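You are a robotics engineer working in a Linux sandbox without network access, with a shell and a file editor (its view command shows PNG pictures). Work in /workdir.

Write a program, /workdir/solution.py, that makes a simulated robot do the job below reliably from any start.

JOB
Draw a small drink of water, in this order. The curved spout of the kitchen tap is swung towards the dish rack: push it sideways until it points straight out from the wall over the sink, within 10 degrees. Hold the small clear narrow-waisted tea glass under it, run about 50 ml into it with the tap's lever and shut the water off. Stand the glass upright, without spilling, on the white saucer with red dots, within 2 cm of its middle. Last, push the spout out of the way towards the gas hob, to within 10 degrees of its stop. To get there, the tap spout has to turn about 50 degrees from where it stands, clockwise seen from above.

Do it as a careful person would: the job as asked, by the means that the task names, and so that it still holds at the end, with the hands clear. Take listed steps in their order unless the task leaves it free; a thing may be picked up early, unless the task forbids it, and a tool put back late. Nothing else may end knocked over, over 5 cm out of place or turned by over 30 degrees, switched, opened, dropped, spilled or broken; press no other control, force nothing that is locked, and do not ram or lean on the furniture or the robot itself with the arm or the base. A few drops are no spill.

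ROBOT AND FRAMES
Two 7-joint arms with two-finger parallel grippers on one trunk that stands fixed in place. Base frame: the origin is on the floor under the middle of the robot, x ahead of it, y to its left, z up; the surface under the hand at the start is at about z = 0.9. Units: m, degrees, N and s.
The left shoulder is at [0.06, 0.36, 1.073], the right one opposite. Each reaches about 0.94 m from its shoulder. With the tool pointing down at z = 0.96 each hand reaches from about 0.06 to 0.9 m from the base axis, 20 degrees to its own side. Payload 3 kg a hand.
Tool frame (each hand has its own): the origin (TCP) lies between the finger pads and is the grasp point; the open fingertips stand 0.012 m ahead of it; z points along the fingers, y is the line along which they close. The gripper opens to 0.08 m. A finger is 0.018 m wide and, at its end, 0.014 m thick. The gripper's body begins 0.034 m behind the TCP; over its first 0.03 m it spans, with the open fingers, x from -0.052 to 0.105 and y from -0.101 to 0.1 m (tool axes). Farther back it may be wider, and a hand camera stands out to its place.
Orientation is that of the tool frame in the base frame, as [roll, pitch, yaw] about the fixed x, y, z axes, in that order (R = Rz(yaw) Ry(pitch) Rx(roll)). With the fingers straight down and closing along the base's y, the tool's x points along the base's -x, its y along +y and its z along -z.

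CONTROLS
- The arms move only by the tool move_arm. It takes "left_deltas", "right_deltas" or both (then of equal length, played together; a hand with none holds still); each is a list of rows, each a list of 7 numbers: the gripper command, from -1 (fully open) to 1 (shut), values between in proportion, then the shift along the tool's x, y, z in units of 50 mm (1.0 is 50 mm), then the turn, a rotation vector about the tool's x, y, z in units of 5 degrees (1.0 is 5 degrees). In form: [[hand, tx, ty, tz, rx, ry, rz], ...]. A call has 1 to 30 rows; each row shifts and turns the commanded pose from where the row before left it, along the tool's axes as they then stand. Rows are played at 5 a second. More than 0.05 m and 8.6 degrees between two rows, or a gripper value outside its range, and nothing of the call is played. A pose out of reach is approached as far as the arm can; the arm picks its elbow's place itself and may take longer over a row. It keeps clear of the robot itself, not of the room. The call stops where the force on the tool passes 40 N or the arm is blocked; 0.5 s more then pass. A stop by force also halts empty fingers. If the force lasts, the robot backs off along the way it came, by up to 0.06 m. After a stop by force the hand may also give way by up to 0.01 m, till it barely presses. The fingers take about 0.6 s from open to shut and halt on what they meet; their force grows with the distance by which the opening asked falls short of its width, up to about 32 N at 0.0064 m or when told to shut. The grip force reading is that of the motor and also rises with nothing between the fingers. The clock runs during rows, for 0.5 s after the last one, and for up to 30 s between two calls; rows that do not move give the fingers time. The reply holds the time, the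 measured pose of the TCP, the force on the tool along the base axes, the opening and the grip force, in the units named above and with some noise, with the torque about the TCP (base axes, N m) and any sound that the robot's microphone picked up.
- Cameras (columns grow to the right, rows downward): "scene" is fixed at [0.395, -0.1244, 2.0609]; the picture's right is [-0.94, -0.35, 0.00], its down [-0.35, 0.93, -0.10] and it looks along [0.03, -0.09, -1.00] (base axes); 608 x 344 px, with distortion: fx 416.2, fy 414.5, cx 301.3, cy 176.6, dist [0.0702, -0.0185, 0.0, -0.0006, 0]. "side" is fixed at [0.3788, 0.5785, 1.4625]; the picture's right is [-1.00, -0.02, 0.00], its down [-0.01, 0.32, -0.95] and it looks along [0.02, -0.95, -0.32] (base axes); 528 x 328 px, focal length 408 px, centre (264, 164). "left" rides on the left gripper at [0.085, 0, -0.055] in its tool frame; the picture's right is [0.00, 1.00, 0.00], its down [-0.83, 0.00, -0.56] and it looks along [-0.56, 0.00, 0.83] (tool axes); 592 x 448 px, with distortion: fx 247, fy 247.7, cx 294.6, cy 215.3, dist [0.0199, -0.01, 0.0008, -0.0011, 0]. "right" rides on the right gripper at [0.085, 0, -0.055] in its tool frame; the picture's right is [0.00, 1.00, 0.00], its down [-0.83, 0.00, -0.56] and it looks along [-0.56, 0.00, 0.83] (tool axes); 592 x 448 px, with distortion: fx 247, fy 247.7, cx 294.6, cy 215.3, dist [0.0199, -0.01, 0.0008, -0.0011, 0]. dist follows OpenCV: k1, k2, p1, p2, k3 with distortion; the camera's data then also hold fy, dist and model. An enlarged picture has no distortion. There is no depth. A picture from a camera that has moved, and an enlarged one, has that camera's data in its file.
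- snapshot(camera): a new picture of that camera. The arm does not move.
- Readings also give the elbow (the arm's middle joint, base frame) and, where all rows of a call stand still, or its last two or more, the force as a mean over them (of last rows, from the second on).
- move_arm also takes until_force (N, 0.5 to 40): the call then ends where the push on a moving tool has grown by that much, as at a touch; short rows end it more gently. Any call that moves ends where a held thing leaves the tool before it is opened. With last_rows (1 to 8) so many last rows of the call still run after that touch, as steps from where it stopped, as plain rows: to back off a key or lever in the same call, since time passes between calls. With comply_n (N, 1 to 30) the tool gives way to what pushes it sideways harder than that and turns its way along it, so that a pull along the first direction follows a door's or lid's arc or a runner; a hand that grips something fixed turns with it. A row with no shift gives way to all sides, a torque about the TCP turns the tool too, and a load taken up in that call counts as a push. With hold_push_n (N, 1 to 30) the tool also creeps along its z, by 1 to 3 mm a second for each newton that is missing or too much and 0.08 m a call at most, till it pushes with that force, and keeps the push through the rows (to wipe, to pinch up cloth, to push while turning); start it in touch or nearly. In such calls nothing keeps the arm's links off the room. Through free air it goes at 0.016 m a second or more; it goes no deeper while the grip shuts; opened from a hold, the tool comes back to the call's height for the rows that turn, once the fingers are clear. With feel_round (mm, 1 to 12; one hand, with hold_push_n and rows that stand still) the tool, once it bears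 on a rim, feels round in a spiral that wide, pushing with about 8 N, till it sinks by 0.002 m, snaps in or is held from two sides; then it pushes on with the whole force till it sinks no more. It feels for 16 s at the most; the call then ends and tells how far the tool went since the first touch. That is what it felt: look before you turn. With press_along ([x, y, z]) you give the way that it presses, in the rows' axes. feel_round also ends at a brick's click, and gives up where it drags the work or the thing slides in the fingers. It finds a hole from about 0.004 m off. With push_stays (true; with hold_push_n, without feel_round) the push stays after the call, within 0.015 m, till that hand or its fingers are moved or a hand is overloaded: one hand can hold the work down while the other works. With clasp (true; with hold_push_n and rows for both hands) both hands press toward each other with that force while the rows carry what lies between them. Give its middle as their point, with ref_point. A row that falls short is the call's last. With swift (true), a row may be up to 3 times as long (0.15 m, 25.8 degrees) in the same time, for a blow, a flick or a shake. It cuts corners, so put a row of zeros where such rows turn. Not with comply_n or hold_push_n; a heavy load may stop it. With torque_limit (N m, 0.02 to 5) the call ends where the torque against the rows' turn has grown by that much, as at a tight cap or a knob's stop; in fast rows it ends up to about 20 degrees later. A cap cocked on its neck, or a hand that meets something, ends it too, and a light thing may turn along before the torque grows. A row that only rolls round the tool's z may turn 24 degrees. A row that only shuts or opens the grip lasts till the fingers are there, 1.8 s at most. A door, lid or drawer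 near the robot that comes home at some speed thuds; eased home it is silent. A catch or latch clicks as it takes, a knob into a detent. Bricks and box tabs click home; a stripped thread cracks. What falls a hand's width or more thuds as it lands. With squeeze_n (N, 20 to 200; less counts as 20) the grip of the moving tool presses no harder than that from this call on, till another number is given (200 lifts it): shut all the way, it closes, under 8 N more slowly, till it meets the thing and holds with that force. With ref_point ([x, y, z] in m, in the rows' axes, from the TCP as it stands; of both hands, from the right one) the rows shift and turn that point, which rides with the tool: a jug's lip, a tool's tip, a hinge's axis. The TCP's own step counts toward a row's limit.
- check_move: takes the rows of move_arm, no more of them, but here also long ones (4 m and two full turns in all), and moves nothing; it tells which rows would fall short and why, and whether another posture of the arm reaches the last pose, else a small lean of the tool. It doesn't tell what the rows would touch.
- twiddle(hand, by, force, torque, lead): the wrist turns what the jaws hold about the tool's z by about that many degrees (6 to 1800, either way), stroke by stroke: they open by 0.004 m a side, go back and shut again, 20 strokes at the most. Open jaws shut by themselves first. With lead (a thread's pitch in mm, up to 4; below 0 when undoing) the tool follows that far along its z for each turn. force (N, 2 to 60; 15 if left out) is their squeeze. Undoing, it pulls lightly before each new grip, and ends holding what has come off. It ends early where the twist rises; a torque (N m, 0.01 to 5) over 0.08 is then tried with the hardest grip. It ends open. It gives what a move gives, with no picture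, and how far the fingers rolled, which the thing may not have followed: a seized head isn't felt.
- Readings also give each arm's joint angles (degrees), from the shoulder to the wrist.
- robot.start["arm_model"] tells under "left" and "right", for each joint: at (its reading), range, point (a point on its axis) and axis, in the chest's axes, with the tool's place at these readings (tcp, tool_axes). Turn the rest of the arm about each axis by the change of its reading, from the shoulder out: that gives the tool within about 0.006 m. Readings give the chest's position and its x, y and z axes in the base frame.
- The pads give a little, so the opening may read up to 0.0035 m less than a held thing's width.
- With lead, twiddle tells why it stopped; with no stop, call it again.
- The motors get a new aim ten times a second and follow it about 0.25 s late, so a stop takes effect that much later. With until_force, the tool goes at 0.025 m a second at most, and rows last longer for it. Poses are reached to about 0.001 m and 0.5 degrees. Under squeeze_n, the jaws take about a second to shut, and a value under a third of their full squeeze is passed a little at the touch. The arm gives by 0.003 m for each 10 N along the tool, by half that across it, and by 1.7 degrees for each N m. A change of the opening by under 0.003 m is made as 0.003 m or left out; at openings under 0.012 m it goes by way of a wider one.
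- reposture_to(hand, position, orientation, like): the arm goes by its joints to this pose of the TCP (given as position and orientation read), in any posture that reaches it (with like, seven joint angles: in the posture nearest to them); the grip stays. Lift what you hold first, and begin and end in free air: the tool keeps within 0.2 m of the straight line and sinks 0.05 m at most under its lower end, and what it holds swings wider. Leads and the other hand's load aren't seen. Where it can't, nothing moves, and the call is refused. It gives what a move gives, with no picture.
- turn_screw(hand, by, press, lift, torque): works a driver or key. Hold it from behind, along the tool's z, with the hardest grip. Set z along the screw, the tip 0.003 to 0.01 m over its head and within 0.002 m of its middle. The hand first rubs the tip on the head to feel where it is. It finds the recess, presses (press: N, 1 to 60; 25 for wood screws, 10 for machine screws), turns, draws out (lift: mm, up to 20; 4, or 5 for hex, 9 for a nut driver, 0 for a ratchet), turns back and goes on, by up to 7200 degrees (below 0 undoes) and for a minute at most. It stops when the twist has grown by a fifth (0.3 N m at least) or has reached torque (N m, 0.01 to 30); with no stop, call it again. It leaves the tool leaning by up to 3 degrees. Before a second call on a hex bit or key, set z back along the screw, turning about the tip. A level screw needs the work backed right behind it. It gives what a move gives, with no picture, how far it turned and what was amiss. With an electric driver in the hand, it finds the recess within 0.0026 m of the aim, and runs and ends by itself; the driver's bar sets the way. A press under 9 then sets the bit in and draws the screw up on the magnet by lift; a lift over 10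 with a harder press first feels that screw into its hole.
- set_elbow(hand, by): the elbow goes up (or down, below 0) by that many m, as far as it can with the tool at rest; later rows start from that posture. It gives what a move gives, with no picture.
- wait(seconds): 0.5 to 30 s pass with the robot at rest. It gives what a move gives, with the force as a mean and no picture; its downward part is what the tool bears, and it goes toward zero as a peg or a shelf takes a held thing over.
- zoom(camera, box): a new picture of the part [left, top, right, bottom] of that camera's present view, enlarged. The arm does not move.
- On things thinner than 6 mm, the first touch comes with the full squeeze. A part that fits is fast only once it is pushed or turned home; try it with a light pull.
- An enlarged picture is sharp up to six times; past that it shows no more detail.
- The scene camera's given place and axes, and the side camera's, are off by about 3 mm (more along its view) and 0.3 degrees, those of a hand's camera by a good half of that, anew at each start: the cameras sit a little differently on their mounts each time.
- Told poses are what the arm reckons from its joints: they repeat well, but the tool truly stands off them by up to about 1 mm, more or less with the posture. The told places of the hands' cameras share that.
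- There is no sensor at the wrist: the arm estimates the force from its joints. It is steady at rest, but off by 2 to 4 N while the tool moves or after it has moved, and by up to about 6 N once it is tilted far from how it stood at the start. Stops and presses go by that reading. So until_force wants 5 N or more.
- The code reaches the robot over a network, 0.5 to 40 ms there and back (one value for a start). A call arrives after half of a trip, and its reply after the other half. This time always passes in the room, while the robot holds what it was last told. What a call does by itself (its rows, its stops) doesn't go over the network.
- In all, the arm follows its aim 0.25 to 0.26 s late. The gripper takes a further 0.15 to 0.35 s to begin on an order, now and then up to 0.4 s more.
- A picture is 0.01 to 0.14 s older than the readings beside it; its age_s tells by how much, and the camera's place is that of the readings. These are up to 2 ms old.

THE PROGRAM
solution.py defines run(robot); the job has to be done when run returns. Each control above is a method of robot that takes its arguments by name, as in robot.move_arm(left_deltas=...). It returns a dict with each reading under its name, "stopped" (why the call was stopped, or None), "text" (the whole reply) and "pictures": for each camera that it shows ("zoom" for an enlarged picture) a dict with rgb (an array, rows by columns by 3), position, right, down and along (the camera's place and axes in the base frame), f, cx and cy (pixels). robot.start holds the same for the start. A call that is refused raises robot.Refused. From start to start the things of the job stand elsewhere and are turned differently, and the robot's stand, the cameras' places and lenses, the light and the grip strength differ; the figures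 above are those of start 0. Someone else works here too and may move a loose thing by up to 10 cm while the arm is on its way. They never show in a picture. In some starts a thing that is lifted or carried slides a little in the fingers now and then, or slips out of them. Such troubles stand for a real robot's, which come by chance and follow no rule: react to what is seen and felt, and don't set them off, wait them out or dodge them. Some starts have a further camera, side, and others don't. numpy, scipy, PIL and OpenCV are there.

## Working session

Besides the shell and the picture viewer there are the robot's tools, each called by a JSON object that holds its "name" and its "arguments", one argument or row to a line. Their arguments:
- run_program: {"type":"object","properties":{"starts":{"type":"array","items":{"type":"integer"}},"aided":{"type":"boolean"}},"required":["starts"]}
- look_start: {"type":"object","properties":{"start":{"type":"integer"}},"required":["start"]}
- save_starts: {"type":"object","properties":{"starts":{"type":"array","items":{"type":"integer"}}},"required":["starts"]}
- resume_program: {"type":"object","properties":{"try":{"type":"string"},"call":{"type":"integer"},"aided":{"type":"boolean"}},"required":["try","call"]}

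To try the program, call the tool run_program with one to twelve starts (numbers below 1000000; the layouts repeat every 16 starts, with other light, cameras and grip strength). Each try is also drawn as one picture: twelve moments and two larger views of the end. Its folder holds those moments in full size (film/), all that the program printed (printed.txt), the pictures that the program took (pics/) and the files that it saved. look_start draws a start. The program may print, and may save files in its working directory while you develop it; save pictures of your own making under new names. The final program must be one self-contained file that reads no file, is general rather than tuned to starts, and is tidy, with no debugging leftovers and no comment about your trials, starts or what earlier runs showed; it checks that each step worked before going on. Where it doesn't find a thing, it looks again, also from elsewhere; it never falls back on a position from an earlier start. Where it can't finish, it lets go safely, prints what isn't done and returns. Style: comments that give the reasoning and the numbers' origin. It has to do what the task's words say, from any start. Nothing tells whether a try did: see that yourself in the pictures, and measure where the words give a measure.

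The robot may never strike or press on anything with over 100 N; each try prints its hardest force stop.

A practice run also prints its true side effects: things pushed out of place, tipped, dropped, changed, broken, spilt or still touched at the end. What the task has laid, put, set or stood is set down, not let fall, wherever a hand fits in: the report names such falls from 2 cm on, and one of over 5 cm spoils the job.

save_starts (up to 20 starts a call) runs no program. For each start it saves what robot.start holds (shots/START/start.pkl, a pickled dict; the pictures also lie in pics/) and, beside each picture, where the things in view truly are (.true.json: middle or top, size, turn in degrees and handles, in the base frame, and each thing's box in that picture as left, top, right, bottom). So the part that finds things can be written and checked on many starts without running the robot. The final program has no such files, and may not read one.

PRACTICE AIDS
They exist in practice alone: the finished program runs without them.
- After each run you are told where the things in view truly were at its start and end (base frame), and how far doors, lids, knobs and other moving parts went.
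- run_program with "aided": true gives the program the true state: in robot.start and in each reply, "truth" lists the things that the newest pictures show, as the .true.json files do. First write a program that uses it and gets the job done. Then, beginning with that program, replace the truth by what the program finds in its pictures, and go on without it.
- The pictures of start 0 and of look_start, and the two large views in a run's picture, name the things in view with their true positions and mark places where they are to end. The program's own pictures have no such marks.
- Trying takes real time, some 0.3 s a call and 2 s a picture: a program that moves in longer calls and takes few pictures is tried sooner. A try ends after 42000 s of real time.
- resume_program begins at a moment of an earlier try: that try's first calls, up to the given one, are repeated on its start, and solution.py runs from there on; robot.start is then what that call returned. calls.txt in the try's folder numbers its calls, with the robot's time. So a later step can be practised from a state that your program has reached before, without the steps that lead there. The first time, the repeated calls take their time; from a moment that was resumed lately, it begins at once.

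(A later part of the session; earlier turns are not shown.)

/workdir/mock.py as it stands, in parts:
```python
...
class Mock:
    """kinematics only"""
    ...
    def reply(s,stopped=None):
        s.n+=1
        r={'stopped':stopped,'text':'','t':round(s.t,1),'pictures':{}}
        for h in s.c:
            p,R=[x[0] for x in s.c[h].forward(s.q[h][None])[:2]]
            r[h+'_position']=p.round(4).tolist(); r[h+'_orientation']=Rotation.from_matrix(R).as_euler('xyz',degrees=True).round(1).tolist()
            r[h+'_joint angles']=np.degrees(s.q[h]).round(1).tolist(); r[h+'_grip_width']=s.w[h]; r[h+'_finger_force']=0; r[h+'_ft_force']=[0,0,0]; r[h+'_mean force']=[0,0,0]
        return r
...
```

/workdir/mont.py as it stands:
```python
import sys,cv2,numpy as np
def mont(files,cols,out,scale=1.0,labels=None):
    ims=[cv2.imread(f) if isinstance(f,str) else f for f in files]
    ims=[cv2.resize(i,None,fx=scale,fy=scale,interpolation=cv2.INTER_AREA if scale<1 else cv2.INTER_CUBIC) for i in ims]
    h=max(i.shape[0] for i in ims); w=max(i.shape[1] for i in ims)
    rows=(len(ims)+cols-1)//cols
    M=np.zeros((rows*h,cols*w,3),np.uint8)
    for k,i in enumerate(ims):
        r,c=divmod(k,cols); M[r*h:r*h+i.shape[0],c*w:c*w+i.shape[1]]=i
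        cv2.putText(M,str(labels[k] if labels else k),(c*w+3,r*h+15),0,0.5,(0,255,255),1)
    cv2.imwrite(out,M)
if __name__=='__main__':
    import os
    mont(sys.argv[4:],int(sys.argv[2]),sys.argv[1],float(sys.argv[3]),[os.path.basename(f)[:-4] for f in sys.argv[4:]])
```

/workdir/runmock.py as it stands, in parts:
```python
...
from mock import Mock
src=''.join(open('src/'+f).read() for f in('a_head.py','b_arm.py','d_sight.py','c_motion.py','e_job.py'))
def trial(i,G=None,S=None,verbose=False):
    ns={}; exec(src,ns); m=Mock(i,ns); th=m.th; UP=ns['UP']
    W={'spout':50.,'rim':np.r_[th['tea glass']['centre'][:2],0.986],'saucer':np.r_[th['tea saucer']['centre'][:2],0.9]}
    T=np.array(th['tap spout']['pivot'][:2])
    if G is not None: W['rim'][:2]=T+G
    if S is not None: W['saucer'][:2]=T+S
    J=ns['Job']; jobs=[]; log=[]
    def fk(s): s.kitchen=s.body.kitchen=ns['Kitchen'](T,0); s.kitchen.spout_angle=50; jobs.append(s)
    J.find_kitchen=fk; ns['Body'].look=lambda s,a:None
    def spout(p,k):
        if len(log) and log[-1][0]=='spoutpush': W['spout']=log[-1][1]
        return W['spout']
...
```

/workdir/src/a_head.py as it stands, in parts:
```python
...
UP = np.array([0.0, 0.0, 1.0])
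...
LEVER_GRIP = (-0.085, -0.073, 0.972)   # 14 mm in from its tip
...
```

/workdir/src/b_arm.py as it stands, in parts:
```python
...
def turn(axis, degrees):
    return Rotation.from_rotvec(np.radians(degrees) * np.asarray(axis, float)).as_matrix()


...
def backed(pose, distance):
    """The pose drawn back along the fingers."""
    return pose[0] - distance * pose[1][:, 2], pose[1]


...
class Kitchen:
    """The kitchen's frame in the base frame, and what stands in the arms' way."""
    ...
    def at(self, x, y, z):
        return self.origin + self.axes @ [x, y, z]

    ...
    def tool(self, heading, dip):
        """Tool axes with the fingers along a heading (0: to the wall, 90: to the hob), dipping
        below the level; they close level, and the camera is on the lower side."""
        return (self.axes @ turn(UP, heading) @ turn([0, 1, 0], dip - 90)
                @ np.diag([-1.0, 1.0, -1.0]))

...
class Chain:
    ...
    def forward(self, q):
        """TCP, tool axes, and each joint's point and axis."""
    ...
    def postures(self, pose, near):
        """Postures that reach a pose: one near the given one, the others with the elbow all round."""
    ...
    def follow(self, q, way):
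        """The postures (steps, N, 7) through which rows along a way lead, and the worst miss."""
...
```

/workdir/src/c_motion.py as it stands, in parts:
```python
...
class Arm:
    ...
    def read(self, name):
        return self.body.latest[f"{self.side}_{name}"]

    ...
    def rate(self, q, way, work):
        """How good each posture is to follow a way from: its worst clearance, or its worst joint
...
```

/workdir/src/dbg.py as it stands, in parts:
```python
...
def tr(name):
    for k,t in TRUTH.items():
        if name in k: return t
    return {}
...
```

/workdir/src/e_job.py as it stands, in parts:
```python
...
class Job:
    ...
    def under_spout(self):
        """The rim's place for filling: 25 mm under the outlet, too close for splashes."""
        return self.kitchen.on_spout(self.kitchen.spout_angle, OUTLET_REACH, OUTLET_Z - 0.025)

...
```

```bash
cd /workdir && sed -n 80,86p runs/016_start0/printed.txt | cut -c1-200; cat > t22.py <<'EOF'
import numpy as np,sys
from mock import Mock
src=''.join(open('src/'+f).read() for f in('a_head.py','b_arm.py','d_sight.py','c_motion.py','e_job.py'))
for i in (0,1,3,8):
    ns={}; exec(src,ns); globals().update(ns); m=Mock(i,ns); th=m.th
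    T=np.array(th['tap spout']['pivot'][:2])
    j=Job(m); j.kitchen=j.body.kitchen=k=Kitchen(T,0); k.spout_angle=0
    lq=j.left.chain.postures((j.under_spout()-0.036*UP,k.tool(-95,10)),np.radians([15,23,19,119,101,60,-144]))[0]
    m.q['left']=lq; m.q['right']=np.radians([-58,-69,47,148,50,98,-118])
    j.body.latest=m.reply(); r=j.right; r.aim=r.pose
    print(i,T,np.degrees(r.chain.low).round(),np.degrees(r.chain.high).round())
    pinch=(k.at(*LEVER_GRIP),turn(k.axes[:,0],30)@k.tool(0,70)); way=[backed(pinch,0.06),pinch]
    q=r.chain.postures(way[0],r.q); s=r.rate(q,way,'reach'); tr,_=r.chain.follow(q,way)
    for n in np.argsort(q[:,0]):
        if s[n]>0.012: print('  ',np.degrees(q[n]).round(),np.degrees(tr[-1,n]).round(),'%.0f'%(s[n]*1000),r.chain.forward(q[n][None])[2][0,3].round(2))
EOF
python3 t22.py
```

```text
== shut_water
#72 96.5 move r [0.6143, -0.1732, 0.9719] F [-0.9, -4.5, 4.2] w 0.0136 31.8 q [-47, 16, 67, 136, 37, 10, -14]  ([0.519, -0.102, 0.985], 1)  
   rising_level (None, -0.0) score None
#77 100.5 move r [0.6141, -0.1724, 0.9708] F [-1.1, -1.9, 1.0] w 0.0398 0.0 q [-47, 17, 67, 136, 37, 10, -14]  ([0.519, -0.102, 0.985], 1)  
#78 102.2 move r [0.5928, -0.1995, 1.0191] F [-1.6, 1.3, 0.2] w 0.0398 0.2 q [-95, 8, 111, 139, 45, 20, -19]  ([0.519, -0.102, 0.985], 1)  
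#79 104.0 move r [0.4926, -0.2503, 1.0897] F [-2.9, 0.1, 1.1] w 0.0398 0.0 q [-134, 36, 143, 156, 6, 27, 10]  ([0.519, -0.102, 0.985], 1)  
== pass_to_right
0 [ 0.7 -0.1] [-164.  -99. -164.    6. -164.  -33. -209.] [164.  99. 164. 174. 164. 179. 119.]
   [-104.    5.  119.  137.   47.   24.  -20.] [-104.  -14.  121.  130.   75.   32.  -37.] 16 [ 0.13 -0.36  1.39]
   [-88. -89.  74. 135. 114. 104. -31.] [-87. -91.  81. 132. 120.  98. -29.] 15 [ 0.13 -0.04  1.1 ]
   [-86. -82.  75. 134. 110.  97. -33.] [-87. -84.  83. 131. 116.  92. -32.] 15 [ 0.12 -0.05  1.14]
   [-86. -80.  76. 134. 108.  96. -34.] [-86. -82.  83. 131. 115.  91. -32.] 15 [ 0.12 -0.05  1.15]
   [-85. -76.  77. 134. 106.  92. -35.] [-86. -77.  84. 131. 112.  87. -34.] 15 [ 0.11 -0.05  1.17]
   [-84.  17. 100. 140.  21.  17.  -2.] [-53.  20.  71. 136.  21.  10.  -2.] 25 [ 0.15 -0.43  1.38]
   [-84. -73.  77. 134. 105.  90. -35.] [-86. -75.  85. 131. 111.  85. -34.] 15 [ 0.11 -0.06  1.18]
   [-84.  19.  99. 140.  16.  16.   2.] [-54.  22.  72. 137.  16.   9.   2.] 25 [ 0.15 -0.44  1.38]
   [-83.  21.  98. 141.  11.  16.   6.] [-56.  23.  73. 137.  11.   9.   5.] 25 [ 0.15 -0.45  1.37]
   [-83.  22.  97. 141.   9.  16.   7.] [-56.  23.  73. 137.   9.   9.   7.] 25 [ 0.15 -0.46  1.37]
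   [-83. -66.  78. 134. 101.  84. -36.] [-85. -68.  87. 130. 107.  79. -36.] 16 [ 0.1  -0.07  1.22]
   [-82. -64.  79. 134.  99.  81. -37.] [-85. -65.  87. 130. 106.  77. -37.] 16 [ 0.1  -0.08  1.23]
   [-82. -62.  79. 134.  98.  80. -37.] [-85. -63.  88. 130. 105.  76. -37.] 16 [ 0.1  -0.08  1.24]
   [-81. -60.  79. 133.  97.  78. -37.] [-85. -62.  88. 130. 104.  74. -37.] 16 [ 0.1  -0.08  1.24]
   [-80. -55.  80. 133.  95.  74. -37.] [-85. -57.  90. 130. 101.  70. -38.] 15 [ 0.1  -0.1   1.26]
   [-80. -53.  81. 133.  94.  72. -38.] [-85. -55.  90. 130. 100.  68. -38.] 15 [ 0.1  -0.1   1.27]
   [-79. -47.  81. 133.  91.  67. -38.] [-85. -49.  92. 130.  97.  63. -39.] 15 [ 0.1  -0.12  1.3 ]
   [-79.  54.  91. 136. -60.  30.  55.] [-67.  52.  80. 131. -65.  24.  59.] 26 [ 0.19 -0.59  1.26]
   [-77. -39.  82. 133.  86.  59. -37.] [-86. -41.  96. 129.  93.  56. -40.] 15 [ 0.1  -0.16  1.33]
   [-75.  90.  99. 133. -87.  61.  65.] [-69.  91.  92. 129. -93.  57.  67.] 15 [ 0.22 -0.64  1.09]
   [-75.  91.  99. 133. -87.  62.  65.] [-69.  92.  93. 129. -94.  58.  67.] 14 [ 0.22 -0.64  1.08]
   [-73. -23.  83. 134.  76.  45. -35.] [-91. -26. 105. 130.  84.  43. -39.] 15 [ 0.1  -0.23  1.37]
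   [-72. -21.  83. 134.  74.  44. -35.] [-92. -24. 106. 130.  82.  41. -39.] 15 [ 0.11 -0.24  1.37]
   [-71. -18.  82. 134.  72.  41. -34.] [-94. -22. 108. 130.  81.  39. -39.] 15 [ 0.11 -0.25  1.38]
   [-66. -12.  79. 135.  67.  36. -31.] [-103.  -15.  119.  130.   75.   33.  -37.] 16 [ 0.11 -0.28  1.39]
   [-62.  -9.  75. 135.  63.  33. -30.] [-49.  17.  68. 135.  32.  11. -10.] 26 [ 0.12 -0.3   1.39]
   [-58.  -7.  72. 135.  62.  32. -29.] [-47.  16.  66. 135.  35.  12. -13.] 26 [ 0.12 -0.31  1.39]
   [-49.  -5.  64. 136.  59.  30. -27.] [-42.  14.  62. 134.  41.  13. -17.] 26 [ 0.12 -0.32  1.39]
   [-39.  -4.  54. 136.  58.  29. -27.] [-35.  12.  55. 134.  47.  15. -21.] 26 [ 0.12 -0.33  1.39]
   [-36.  -3.  51. 136.  57.  29. -26.] [-32.  11.  52. 133.  49.  16. -22.] 26 [ 0.12 -0.33  1.39]
   [-29.  -3.  44. 136.  56.  28. -26.] [-26.  10.  46. 133.  52.  17. -24.] 24 [ 0.12 -0.33  1.39]
   [-22.  -3.  37. 136.  56.  28. -26.] [-19.   9.  39. 133.  54.  18. -26.] 23 [ 0.13 -0.33  1.39]
   [-16.  -3.  32. 136.  55.  28. -25.] [-14.   9.  34. 132.  56.  19. -27.] 22 [ 0.13 -0.33  1.39]
   [ -7.  -2.  22. 136.  55.  27. -25.] [ -4.   8.  24. 132.  58.  20. -28.] 21 [ 0.13 -0.34  1.39]
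   [ -3.  -2.  18. 136.  55.  27. -25.] [ -1.   8.  20. 132.  59.  20. -29.] 20 [ 0.13 -0.34  1.39]
   [  6.  -2.  10. 136.  54.  27. -25.] [  7.   7.  12. 132.  60.  21. -30.] 19 [ 0.13 -0.34  1.39]
   [ 12.  -2.   3. 136.  54.  27. -24.] [ 14.   7.   5. 132.  61.  22. -30.] 19 [ 0.13 -0.34  1.39]
   [ 19.  -2.  -3. 137.  53.  27. -24.] [ 20.   7.  -2. 132.  62.  22. -31.] 19 [ 0.13 -0.34  1.39]
   [ 21.  -2.  -5. 137.  53.  27. -24.] [ 22.   7.  -3. 132.  63.  22. -31.] 19 [ 0.13 -0.34  1.39]
   [ 23.  -2.  -8. 137.  53.  27. -24.] [ 25.   7.  -6. 131.  63.  23. -31.] 18 [ 0.13 -0.34  1.39]
   [ 29.  -2. -14. 137.  53.  26. -24.] [ 30.   8. -12. 131.  64.  23. -32.] 18 [ 0.13 -0.34  1.39]
   [ 34.  -2. -18. 137.  53.  26. -24.] [ 35.   8. -16. 131.  65.  24. -32.] 18 [ 0.13 -0.35  1.39]
   [ 44.  -3. -28. 137.  52.  26. -23.] [ 45.   8. -27. 131.  67.  25. -33.] 17 [ 0.13 -0.35  1.39]
   [ 50.  -3. -35. 137.  51.  26. -23.] [ 51.   9. -33. 131.  68.  26. -34.] 17 [ 0.13 -0.35  1.39]
   [ 60.  -3. -45. 137.  50.  25. -22.] [ 61.  10. -43. 131.  70.  28. -35.] 17 [ 0.13 -0.35  1.39]
   [ 95. -16. -79. 140.  24.  17.  -4.] [ 128.  -20. -109.  136.   24.   10.   -4.] 25 [ 0.15 -0.43  1.38]
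   [ 97. -22. -83. 141.   8.  16.   8.] [ 124.  -24. -107.  137.    8.    9.    7.] 25 [ 0.16 -0.46  1.37]
   [ 99. -28. -86. 141. -10.  16.  21.] [ 121.  -28. -106.  137.   -9.    9.   20.] 25 [ 0.16 -0.49  1.35]
   [ 99. -29. -86. 141. -12.  16.  22.] [ 121.  -28. -106.  137.  -11.    9.   22.] 25 [ 0.16 -0.49  1.35]
   [101. -48. -89. 137. -52.  26.  51.] [ 115.  -46. -102.  132.  -56.   19.   55.] 26 [ 0.19 -0.58  1.28]
   [105. -87. -82. 133. -85.  58.  65.] [111. -88. -89. 129. -92.  54.  67.] 21 [ 0.22 -0.64  1.1 ]
   [ 114.   11. -101.  135.   66.   36.  -31.] [ 77.  15. -61. 130.  75.  33. -37.] 16 [ 0.11 -0.28  1.39]
   [ 137.    4. -123.  136.   58.   29.  -27.] [ 142.  -13. -123.  134.   45.   14.  -20.] 23 [ 0.12 -0.32  1.39]
   [ 152.    3. -137.  136.   56.   28.  -26.] [ 155.  -10. -135.  133.   52.   17.  -25.] 16 [ 0.12 -0.33  1.39]
1 [ 0.7  -0.15] [-164.  -99. -164.    6. -164.  -33. -209.] [164.  99. 164. 174. 164. 179. 119.]
   [-112.    8.  122.  139.   44.   26.  -23.] [-110.  -11.  121.  132.   71.   33.  -40.] 14 [ 0.13 -0.38  1.39]
   [-97.  15. 107. 140.  30.  22. -14.] [-60.  17.  73. 137.  35.  15. -17.] 25 [ 0.13 -0.43  1.38]
   [-94. -91.  73. 136. 114. 109. -36.] [-93. -92.  80. 134. 120. 103. -34.] 12 [ 0.16 -0.05  1.09]
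   [-94.  19. 103. 141.  20.  20.  -7.] [-64.  21.  77. 138.  23.  13.  -9.] 25 [ 0.13 -0.45  1.38]
   [-93. -86.  74. 136. 111. 105. -37.] [-92. -87.  81. 133. 117. 100. -36.] 12 [ 0.16 -0.05  1.12]
   [-92. -82.  75. 135. 108. 101. -39.] [-91. -83.  82. 133. 115.  96. -37.] 13 [ 0.15 -0.05  1.14]
   [-92.  24. 100. 141.   9.  19.   1.] [-66.  24.  78. 138.  12.  11.  -0.] 25 [ 0.14 -0.48  1.37]
   [-91.  25.  99. 142.   5.  19.   5.] [-67.  26.  78. 139.   6.  11.   3.] 25 [ 0.14 -0.49  1.36]
   [-91.  26.  99. 142.   3.  19.   6.] [-68.  26.  78. 139.   5.  11.   5.] 25 [ 0.14 -0.49  1.36]
   [-91. -77.  75. 135. 106.  97. -40.] [-91. -79.  83. 133. 112.  92. -38.] 12 [ 0.14 -0.06  1.16]
   [-90.  28.  98. 142.  -2.  18.   9.] [-68.  27.  78. 139.   0.  11.   8.] 25 [ 0.14 -0.5   1.36]
   [-89. -71.  77. 135. 102.  92. -41.] [-90. -72.  84. 132. 108.  87. -40.] 13 [ 0.14 -0.07  1.2 ]
   [-88. -66.  77. 135. 100.  88. -41.] [-90. -68.  85. 132. 106.  83. -41.] 13 [ 0.13 -0.08  1.22]
   [-87. -62.  78. 134.  97.  84. -42.] [-90. -64.  86. 132. 104.  80. -42.] 14 [ 0.13 -0.08  1.24]
   [-86. -58.  78. 134.  95.  80. -42.] [-89. -60.  88. 131. 102.  76. -42.] 14 [ 0.12 -0.1   1.25]
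   [-85.  59.  93. 137. -59.  34.  49.] [-75.  57.  82. 133. -64.  28.  53.] 26 [ 0.16 -0.62  1.24]
   [-85. -52.  79. 134.  92.  75. -42.] [-89. -54.  89. 131.  98.  71. -43.] 13 [ 0.12 -0.11  1.28]
   [-84. -49.  80. 134.  90.  73. -42.] [-89. -51.  90. 131.  97.  68. -44.] 13 [ 0.12 -0.12  1.29]
   [-84. -48.  80. 134.  90.  72. -42.] [-89. -49.  90. 131.  96.  67. -44.] 13 [ 0.12 -0.13  1.29]
   [-84. -47.  80. 134.  89.  71. -42.] [-89. -48.  91. 131.  96.  66. -44.] 13 [ 0.12 -0.13  1.3 ]
   [-82. -40.  80. 134.  85.  64. -42.] [-90. -41.  93. 131.  92.  60. -44.] 13 [ 0.11 -0.16  1.32]
   [-80. -36.  80. 134.  83.  60. -42.] [-90. -36.  95. 131.  89.  56. -44.] 13 [ 0.11 -0.18  1.34]
   [-80. -33.  80. 134.  81.  58. -42.] [-91. -34.  96. 131.  88.  54. -44.] 13 [ 0.11 -0.19  1.35]
   [-71. -16.  76. 136.  69.  43. -37.] [-100.  -16.  110.  132.   76.   38.  -42.] 14 [ 0.11 -0.27  1.38]
   [-64. -11.  70. 136.  64.  39. -35.] [-57.  15.  71. 136.  39.  16. -21.] 26 [ 0.12 -0.3   1.39]
   [-61. -10.  69. 136.  64.  38. -35.] [-56.  14.  70. 136.  41.  16. -22.] 26 [ 0.12 -0.3   1.39]
   [-53.  -7.  61. 137.  61.  36. -33.] [-49.  11.  63. 135.  47.  18. -26.] 22 [ 0.12 -0.32  1.39]
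   [-45.  -6.  53. 137.  59.  34. -32.] [-42.   9.  56. 135.  51.  20. -29.] 20 [ 0.12 -0.32  1.39]
   [-36.  -5.  45. 137.  58.  33. -32.] [-34.   8.  47. 134.  54.  21. -31.] 19 [ 0.12 -0.33  1.39]
   [-26.  -4.  35. 137.  57.  33. -31.] [-24.   7.  37. 134.  56.  23. -32.] 18 [ 0.12 -0.34  1.39]
   [-21.  -4.  30. 137.  56.  32. -31.] [-19.   6.  32. 134.  57.  23. -33.] 18 [ 0.12 -0.34  1.39]
   [-10.  -4.  19. 137.  55.  32. -30.] [ -8.   6.  21. 134.  59.  24. -34.] 17 [ 0.12 -0.34  1.39]
   [  0.  -4.   9. 137.  54.  31. -29.] [  2.   6.  11. 133.  60.  25. -34.] 17 [ 0.12 -0.35  1.39]
   [ 12.  -4.  -3. 137.  53.  31. -29.] [ 14.   6.  -1. 133.  62.  26. -35.] 17 [ 0.12 -0.35  1.39]
   [ 14.  -4.  -5. 137.  53.  31. -29.] [ 16.   6.  -3. 133.  62.  26. -35.] 17 [ 0.12 -0.35  1.39]
   [ 22.  -4. -13. 138.  52.  30. -28.] [ 24.   6. -11. 133.  63.  26. -36.] 16 [ 0.12 -0.35  1.39]
   [ 23.  -4. -14. 138.  52.  30. -28.] [ 25.   6. -12. 133.  63.  27. -36.] 16 [ 0.12 -0.36  1.39]
   [ 30.  -4. -21. 138.  52.  30. -28.] [ 32.   6. -19. 133.  64.  27. -36.] 16 [ 0.12 -0.36  1.39]
   [ 34.  -4. -25. 138.  51.  30. -28.] [ 36.   6. -23. 133.  64.  28. -37.] 16 [ 0.12 -0.36  1.39]
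   [ 44.  -5. -35. 138.  50.  29. -27.] [ 46.   7. -34. 133.  66.  29. -37.] 16 [ 0.12 -0.36  1.39]
   [ 51.  -5. -42. 138.  49.  28. -26.] [ 53.   7. -41. 133.  67.  30. -38.] 15 [ 0.12 -0.37  1.39]
   [ 66.  -7. -56. 138.  45.  27. -24.] [ 68.  10. -57. 132.  70.  33. -40.] 14 [ 0.12 -0.38  1.39]
   [ 87. -21. -78. 141.  17.  19.  -4.] [ 115.  -22. -103.  138.   19.   12.   -6.] 25 [ 0.14 -0.46  1.37]
   [ 90. -28. -82. 142.  -1.  18.   9.] [ 112.  -27. -102.  139.    1.   11.    8.] 25 [ 0.14 -0.5   1.36]
   [ 90. -31. -84. 141.  -9.  19.  15.] [ 111.  -30. -102.  139.   -8.   11.   14.] 25 [ 0.14 -0.51  1.35]
   [ 91. -33. -85. 141. -15.  19.  19.] [ 110.  -32. -102.  138.  -15.   12.   19.] 25 [ 0.14 -0.52  1.34]
   [ 92. -35. -85. 141. -21.  20.  23.] [ 110.  -34. -102.  138.  -21.   12.   24.] 25 [ 0.15 -0.53  1.33]
   [ 94. -55. -87. 137. -55.  31.  46.] [106. -53. -99. 134. -59.  24.  50.] 26 [ 0.16 -0.61  1.26]
   [ 115.   11. -109.  136.   65.   39.  -35.] [ 122.  -15. -109.  136.   38.   16.  -20.] 26 [ 0.11 -0.29  1.39]
   [ 138.    6. -129.  137.   59.   34.  -32.] [ 140.   -9. -127.  135.   52.   20.  -29.] 18 [ 0.12 -0.33  1.39]
   [ 152.    5. -144.  137.   57.   33.  -31.] [ 155.   -7. -141.  134.   56.   22.  -32.] 14 [ 0.12 -0.34  1.39]
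3 [ 0.8  -0.15] [-164.  -99. -164.    6. -164.  -33. -209.] [164.  99. 164. 174. 164. 179. 119.]
   [-117.  -23.  117.  116.   70.   49.  -35.] [-122.  -32.  124.  112.   78.   49.  -38.] 15 [ 0.2  -0.25  1.35]
   [-112.  -28.  111.  115.   74.   54.  -36.] [-118.  -36.  118.  111.   82.   53.  -38.] 15 [ 0.2  -0.23  1.34]
   [-109.  -34.  105.  115.   79.   59.  -38.] [-114.  -40.  113.  111.   86.   57.  -39.] 15 [ 0.2  -0.2   1.32]
   [-108.  -89.   76.  117.  119.  105.  -31.] [-107.  -91.   81.  114.  124.  100.  -30.] 14 [ 0.23 -0.09  1.1 ]
   [-107.  -38.  102.  115.   82.   62.  -38.] [-112.  -43.  110.  111.   88.   60.  -39.] 15 [ 0.2  -0.19  1.31]
   [-107.  -83.   79.  116.  114.  101.  -33.] [-107.  -86.   84.  113.  119.   96.  -32.] 14 [ 0.23 -0.09  1.13]
   [-106.  -80.   80.  116.  112.   98.  -34.] [-107.  -83.   85.  113.  117.   93.  -33.] 14 [ 0.23 -0.09  1.14]
   [-106.  -40.  100.  115.   84.   64.  -38.] [-111.  -46.  108.  111.   90.   62.  -39.] 15 [ 0.2  -0.18  1.3 ]
   [-106.  -41.   99.  115.   85.   65.  -38.] [-111.  -46.  107.  111.   91.   63.  -39.] 15 [ 0.2  -0.17  1.3 ]
   [-106.  -77.   81.  116.  110.   95.  -35.] [-106.  -79.   87.  113.  114.   91.  -34.] 14 [ 0.22 -0.09  1.16]
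   [-105.  -45.   97.  115.   88.   68.  -39.] [-110.  -50.  105.  111.   93.   66.  -39.] 15 [ 0.2  -0.16  1.29]
   [-105.  -71.   84.  115.  106.   91.  -36.] [-106.  -74.   90.  112.  111.   87.  -35.] 15 [ 0.22 -0.1   1.18]
   [-105.  -48.   95.  115.   90.   71.  -39.] [-109.  -53.  102.  111.   95.   68.  -39.] 15 [ 0.2  -0.15  1.28]
   [-105.  -49.   95.  115.   90.   72.  -39.] [-109.  -53.  102.  111.   96.   69.  -39.] 15 [ 0.2  -0.15  1.28]
   [-105.  -66.   86.  115.  102.   87.  -37.] [-106.  -69.   92.  112.  107.   82.  -36.] 15 [ 0.21 -0.1   1.21]
   [-105.  -53.   92.  115.   93.   75.  -39.] [-108.  -57.  100.  111.   98.   72.  -38.] 15 [ 0.2  -0.14  1.26]
   [-105.  -63.   87.  115.  100.   84.  -38.] [-107.  -67.   94.  112.  105.   80.  -37.] 15 [ 0.21 -0.11  1.22]
   [-104.  -60.   89.  115.   98.   81.  -38.] [-107.  -63.   95.  112.  103.   77.  -38.] 16 [ 0.21 -0.12  1.23]
   [-104.  -57.   90.  115.   96.   79.  -38.] [-107.  -61.   97.  111.  101.   75.  -38.] 15 [ 0.21 -0.12  1.25]
   [-69.  62.  85. 117. -57.  39.  43.] [-61.  64.  78. 113. -61.  35.  46.] 25 [ 0.24 -0.59  1.22]
   [-68.  89.  98. 115. -81.  61.  52.] [-63.  91.  93. 111. -86.  57.  53.] 15 [ 0.25 -0.62  1.09]
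   [-66.  42.  77. 120. -27.  27.  26.] [-54.  45.  66. 116. -30.  22.  28.] 26 [ 0.23 -0.53  1.29]
   [-62.  33.  72. 121.  -7.  24.  12.] [-49.  37.  61. 118. -11.  19.  15.] 26 [ 0.22 -0.49  1.33]
   [-59.  29.  69. 122.   2.  24.   6.] [-46.  34.  58. 118.  -3.  19.   9.] 26 [ 0.22 -0.47  1.34]
   [-58.  27.  68. 121.   6.  24.   3.] [-44.  33.  57. 118.   1.  19.   6.] 26 [ 0.22 -0.46  1.34]
   [-51.  21.  61. 121.  19.  25.  -6.] [-39.  29.  51. 118.  12.  19.  -2.] 26 [ 0.21 -0.43  1.35]
   [-48.  20.  58. 121.  22.  26.  -9.] [-37.  28.  50. 118.  15.  20.  -4.] 26 [ 0.21 -0.42  1.36]
   [-47.  19.  56. 121.  24.  26. -10.] [-36.  28.  49. 117.  17.  20.  -5.] 26 [ 0.21 -0.42  1.36]
   [-43.  17.  52. 120.  28.  27. -12.] [-34.  27.  46. 117.  21.  20.  -8.] 26 [ 0.21 -0.41  1.36]
   [-39.  16.  48. 120.  31.  28. -14.] [-31.  26.  44. 117.  24.  21. -10.] 26 [ 0.21 -0.4   1.36]
   [-35.  15.  44. 120.  34.  29. -16.] [-28.  25.  40. 117.  28.  21. -12.] 26 [ 0.21 -0.39  1.36]
   [-26.  13.  34. 119.  38.  30. -19.] [-21.  23.  33. 116.  35.  23. -17.] 26 [ 0.21 -0.38  1.36]
   [-24.  13.  32. 119.  39.  30. -19.] [-20.  22.  32. 116.  36.  23. -18.] 26 [ 0.21 -0.38  1.36]
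   [-21.  13.  29. 119.  40.  31. -20.] [-17.  22.  29. 116.  38.  24. -19.] 26 [ 0.21 -0.37  1.37]
   [-12.  12.  19. 119.  43.  32. -22.] [ -9.  21.  20. 115.  43.  26. -22.] 26 [ 0.2  -0.36  1.37]
   [  0.  12.   7. 118.  47.  34. -24.] [  2.  20.   9. 114.  49.  28. -26.] 23 [ 0.2  -0.35  1.37]
   [  5.  12.   2. 118.  48.  34. -25.] [  6.  20.   4. 114.  51.  29. -27.] 22 [ 0.2  -0.35  1.37]
   [ 12.  12.  -6. 118.  50.  35. -26.] [ 13.  20.  -4. 114.  55.  31. -29.] 20 [ 0.2  -0.34  1.37]
   [ 15.  12.  -8. 118.  51.  36. -26.] [ 15.  20.  -6. 114.  56.  32. -29.] 20 [ 0.2  -0.34  1.37]
   [ 21.  12. -15. 118.  52.  37. -27.] [ 21.  20. -12. 113.  58.  33. -31.] 19 [ 0.2  -0.33  1.37]
   [ 26.  12. -20. 118.  54.  37. -28.] [ 25.  21. -17. 113.  60.  34. -32.] 18 [ 0.2  -0.32  1.37]
   [ 29.  13. -24. 117.  55.  38. -28.] [ 29.  21. -21. 113.  62.  35. -32.] 18 [ 0.2  -0.32  1.36]
   [ 33.  13. -28. 117.  56.  39. -29.] [ 33.  22. -25. 113.  63.  36. -33.] 18 [ 0.2  -0.31  1.36]
   [ 35.  13. -30. 117.  57.  39. -29.] [ 34.  22. -27. 113.  64.  37. -33.] 17 [ 0.2  -0.31  1.36]
   [ 48.  16. -44. 117.  61.  42. -32.] [ 46.  25. -40. 112.  70.  41. -35.] 17 [ 0.2  -0.29  1.36]
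   [ 56.  19. -53. 116.  65.  45. -33.] [ 52.  28. -48. 112.  74.  45. -37.] 16 [ 0.2  -0.27  1.36]
   [ 61.  21. -59. 116.  68.  48. -34.] [ 56.  30. -53. 112.  77.  47. -37.] 16 [ 0.2  -0.26  1.35]
   [ 62.  22. -60. 116.  69.  48. -35.] [ 57.  31. -54. 112.  77.  48. -38.] 16 [ 0.2  -0.26  1.35]
   [ 66.  26. -66. 116.  72.  51. -36.] [ 60.  34. -59. 111.  80.  51. -38.] 15 [ 0.2  -0.24  1.34]
   [  73.   85. -102.  116.  116.  102.  -33.] [ 73.  87. -97. 113. 120.  97. -31.] 14 [ 0.23 -0.09  1.12]
   [111. -61. -95. 117. -56.  39.  43.] [ 119.  -63. -103.  113.  -60.   34.   45.] 26 [ 0.24 -0.59  1.22]
   [ 117.  -34. -107.  121.  -10.   24.   14.] [ 131.  -38. -119.  118.  -13.   19.   16.] 25 [ 0.22 -0.5   1.32]
   [ 119.  -32. -109.  121.   -5.   24.   10.] [ 132.  -36. -120.  118.   -9.   19.   13.] 25 [ 0.22 -0.49  1.33]
   [ 119.  -31. -109.  122.   -4.   24.   10.] [ 132.  -36. -120.  118.   -8.   19.   12.] 25 [ 0.22 -0.48  1.33]
   [ 122.  -27. -112.  121.    6.   24.    3.] [ 136.  -33. -123.  118.    1.   19.    6.] 24 [ 0.22 -0.46  1.34]
   [ 125.  -24. -115.  121.   12.   24.   -1.] [ 138.  -31. -126.  118.    6.   19.    3.] 24 [ 0.21 -0.45  1.35]
   [ 129.  -22. -119.  121.   19.   25.   -6.] [ 141.  -29. -128.  118.   12.   19.   -2.] 23 [ 0.21 -0.43  1.35]
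   [ 148.  -15. -139.  120.   35.   29.  -17.] [ 154.  -24. -141.  117.   30.   22.  -14.] 19 [ 0.21 -0.39  1.36]
8 [ 0.75 -0.2 ] [-164.  -99. -164.    6. -164.  -33. -209.] [164.  99. 164. 174. 164. 179. 119.]
   [-108.  -12.  107.  127.   63.   44.  -38.] [-117.  -24.  118.  123.   76.   47.  -44.] 13 [ 0.16 -0.3   1.38]
   [-107.  -13.  105.  127.   64.   46.  -39.] [-116.  -24.  117.  123.   77.   48.  -44.] 13 [ 0.16 -0.29  1.38]
   [-103.  -19.  100.  126.   69.   50.  -41.] [-113.  -27.  113.  122.   79.   51.  -45.] 13 [ 0.16 -0.27  1.37]
   [-102.  -66.   81.  125.  100.   91.  -44.] [-103.  -68.   88.  123.  106.   86.  -43.] 13 [ 0.2  -0.1   1.21]
   [-102.  -64.   82.  125.   99.   90.  -44.] [-103.  -67.   89.  123.  105.   85.  -44.] 13 [ 0.2  -0.1   1.22]
   [-102.  -62.   82.  125.   97.   87.  -45.] [-103.  -64.   90.  123.  103.   83.  -44.] 13 [ 0.19 -0.11  1.23]
   [-100.  -25.   95.  126.   74.   56.  -43.] [-110.  -32.  108.  122.   82.   55.  -45.] 13 [ 0.17 -0.24  1.36]
   [-100.  -51.   86.  125.   91.   78.  -45.] [-104.  -53.   94.  122.   97.   74.  -46.] 13 [ 0.18 -0.14  1.28]
   [-100.  -50.   86.  125.   90.   77.  -45.] [-104.  -52.   95.  122.   96.   73.  -46.] 13 [ 0.18 -0.14  1.28]
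   [-100.  -29.   94.  125.   77.   59.  -43.] [-109.  -34.  106.  122.   84.   57.  -46.] 13 [ 0.17 -0.22  1.35]
   [-100.  -45.   87.  125.   88.   73.  -45.] [-104.  -49.   97.  122.   94.   70.  -46.] 13 [ 0.18 -0.15  1.3 ]
   [-100.  -41.   89.  125.   85.   69.  -45.] [-105.  -45.   99.  122.   91.   66.  -46.] 13 [ 0.18 -0.17  1.31]
   [-100.  -33.   92.  125.   80.   63.  -44.] [-107.  -38.  103.  122.   87.   60.  -46.] 13 [ 0.17 -0.2   1.34]
   [-100.  -36.   91.  125.   82.   65.  -44.] [-106.  -40.  102.  122.   88.   62.  -46.] 13 [ 0.17 -0.19  1.33]
   [-100.  -38.   90.  125.   83.   67.  -45.] [-106.  -42.  101.  122.   89.   64.  -46.] 13 [ 0.17 -0.18  1.32]
   [-83.  63.  90. 127. -57.  40.  40.] [-74.  63.  82. 124. -61.  34.  44.] 26 [ 0.18 -0.63  1.22]
   [-82.  31.  85. 132.  -3.  24.   5.] [-65.  33.  70. 129.  -5.  17.   6.] 26 [ 0.17 -0.51  1.34]
   [-81.  29.  85. 132.  -0.  24.   3.] [-64.  32.  70. 129.  -3.  17.   5.] 26 [ 0.17 -0.51  1.34]
   [-80.  23.  84. 131.  14.  25.  -7.] [-61.  28.  67. 129.  10.  18.  -5.] 26 [ 0.16 -0.47  1.36]
   [-74.  14.  78. 130.  32.  28. -19.] [-56.  23.  63. 128.  22.  19. -13.] 26 [ 0.16 -0.43  1.38]
   [-73.  12.  76. 130.  34.  29. -21.] [-55.  23.  62. 128.  24.  19. -14.] 26 [ 0.16 -0.42  1.38]
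   [-70.  11.  73. 130.  37.  30. -23.] [-54.  22.  61. 128.  26.  20. -16.] 26 [ 0.16 -0.41  1.38]
   [-65.   9.  68. 129.  40.  31. -25.] [-52.  21.  59. 128.  28.  20. -18.] 26 [ 0.16 -0.4   1.38]
   [-64.   8.  67. 129.  41.  31. -26.] [-51.  21.  59. 128.  29.  20. -18.] 26 [ 0.16 -0.4   1.38]
   [-50.   5.  52. 129.  46.  33. -29.] [-43.  17.  50. 127.  38.  23. -24.] 25 [ 0.16 -0.38  1.38]
   [-43.   5.  45. 129.  47.  34. -29.] [-38.  16.  45. 127.  41.  24. -26.] 22 [ 0.16 -0.37  1.38]
   [-38.   4.  40. 129.  47.  34. -30.] [-34.  15.  41. 126.  44.  25. -28.] 21 [ 0.16 -0.37  1.38]
   [-31.   4.  33. 128.  48.  35. -30.] [-28.  14.  35. 126.  47.  26. -30.] 19 [ 0.16 -0.37  1.38]
   [-14.   4.  16. 128.  50.  35. -31.] [-11.  12.  18. 125.  52.  29. -33.] 17 [ 0.16 -0.36  1.38]
   [-11.   4.  14. 128.  50.  36. -31.] [ -9.  12.  16. 125.  53.  29. -34.] 17 [ 0.16 -0.36  1.38]
   [ -8.   4.  10. 128.  50.  36. -31.] [ -6.  12.  12. 125.  54.  29. -34.] 17 [ 0.16 -0.36  1.38]
   [  2.   4.  -0. 128.  51.  36. -32.] [  4.  12.   2. 125.  56.  31. -36.] 17 [ 0.16 -0.36  1.38]
   [ 10.   4.  -8. 128.  52.  37. -32.] [ 11.  12.  -6. 125.  58.  32. -37.] 16 [ 0.16 -0.35  1.38]
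   [ 15.   4. -13. 128.  52.  37. -32.] [ 16.  12. -10. 124.  59.  33. -37.] 16 [ 0.16 -0.35  1.38]
   [ 19.   4. -18. 128.  52.  37. -33.] [ 20.  12. -15. 124.  61.  33. -38.] 16 [ 0.16 -0.35  1.38]
   [ 22.   4. -20. 128.  53.  37. -33.] [ 23.  12. -18. 124.  61.  34. -38.] 15 [ 0.16 -0.35  1.38]
   [ 27.   4. -26. 128.  53.  37. -33.] [ 28.  13. -23. 124.  62.  35. -39.] 15 [ 0.16 -0.35  1.38]
   [ 40.   5. -39. 128.  54.  38. -34.] [ 40.  14. -36. 124.  66.  37. -40.] 14 [ 0.16 -0.34  1.38]
   [ 53.   6. -52. 127.  56.  39. -35.] [ 50.  17. -47. 123.  70.  41. -42.] 14 [ 0.16 -0.33  1.38]
   [ 61.   7. -60. 127.  58.  41. -36.] [ 56.  19. -54. 123.  72.  43. -43.] 14 [ 0.16 -0.32  1.38]
   [ 70.  11. -70. 127.  61.  43. -37.] [ 62.  23. -61. 123.  75.  46. -44.] 13 [ 0.16 -0.31  1.38]
   [ 97. -61. -90. 128. -55.  38.  39.] [106. -61. -99. 124. -59.  33.  42.] 26 [ 0.18 -0.63  1.22]
   [ 97. -39. -94. 131. -21.  26.  18.] [ 112.  -40. -107.  128.  -23.   19.   19.] 26 [ 0.17 -0.55  1.31]
   [ 98. -36. -94. 131. -16.  25.  14.] [ 113.  -38. -108.  129.  -17.   18.   15.] 26 [ 0.17 -0.54  1.32]
   [ 99. -26. -95. 132.   6.  24.  -2.] [ 117.  -30. -111.  129.    3.   17.    0.] 26 [ 0.16 -0.49  1.35]
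   [102. -19. -98. 131.  22.  26. -13.] [ 122.  -25. -115.  129.   16.   18.   -9.] 26 [ 0.16 -0.45  1.37]
   [ 105.  -14. -101.  130.   31.   28.  -19.] [ 124.  -23. -117.  128.   22.   19.  -13.] 26 [ 0.16 -0.43  1.38]
   [ 124.   -6. -122.  129.   44.   33.  -28.] [ 133.  -19. -126.  127.   34.   22.  -22.] 25 [ 0.16 -0.38  1.38]
   [ 148.   -4. -146.  128.   48.   35.  -30.] [ 152.  -14. -145.  126.   46.   26.  -30.] 16 [ 0.16 -0.37  1.38]
```

```bash
cd /workdir && ls runs/016_start0/pics | grep left.png | tr '\n' ' '; python3 mont.py v/m.png 2 1.3 $(ls runs/016_start0/pics/*left.png | sed -n '2p;$p')
```

```text
000_left.png 067_left.png 069_left.png 071_left.png 073_left.png 076_left.png 078_left.png 080_left.png 082_left.png 084_left.png 089_left.png 091_left.png 
```

View /workdir/v/m.png

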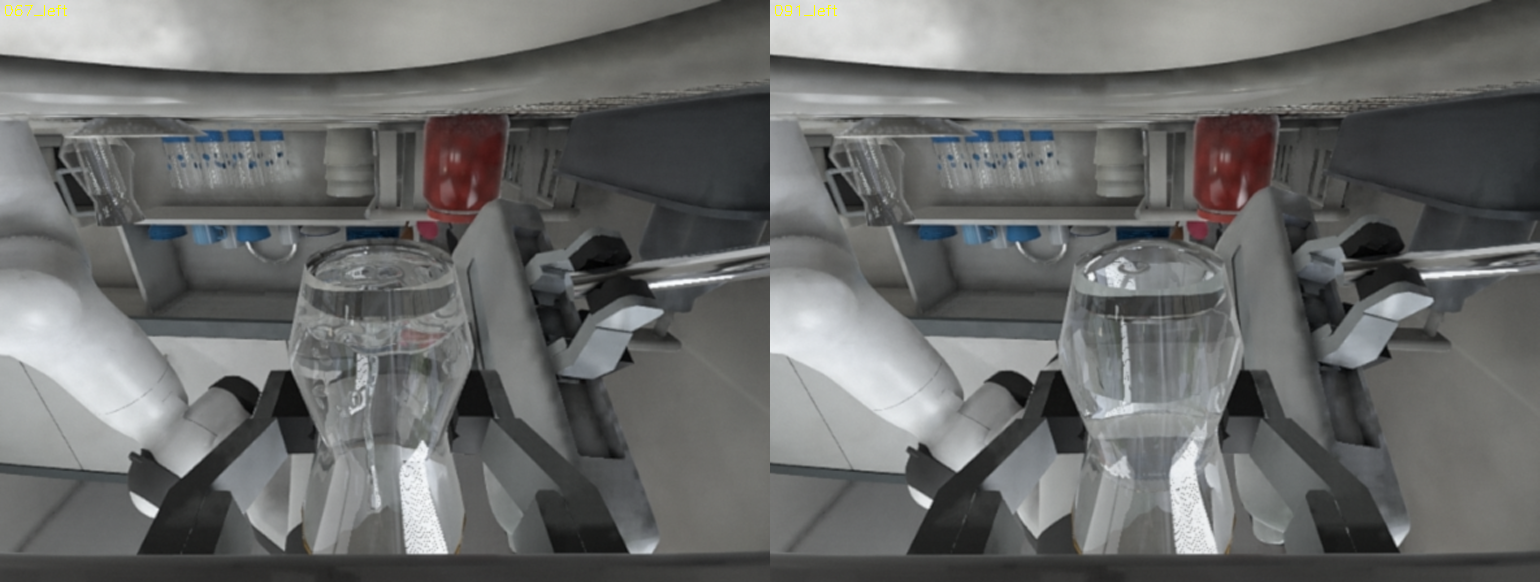

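```bash
cd /workdir && python3 - <<'EOF'
import cv2
from mont import mont
a=cv2.imread('runs/016_start0/pics/091_left.png')[70:200,20:200][::-1,::-1]
import glob
fs=sorted(glob.glob('runs/016_start0/pics/*right.png'))
f=[x for x in fs if 95<int(x.split('/')[-1][:3])<112][0]
mont([cv2.resize(a,None,fx=3.4,fy=3.4,interpolation=cv2.INTER_CUBIC),f],2,'v/m.png',1.2)
EOF
```

```text
(no output)
```

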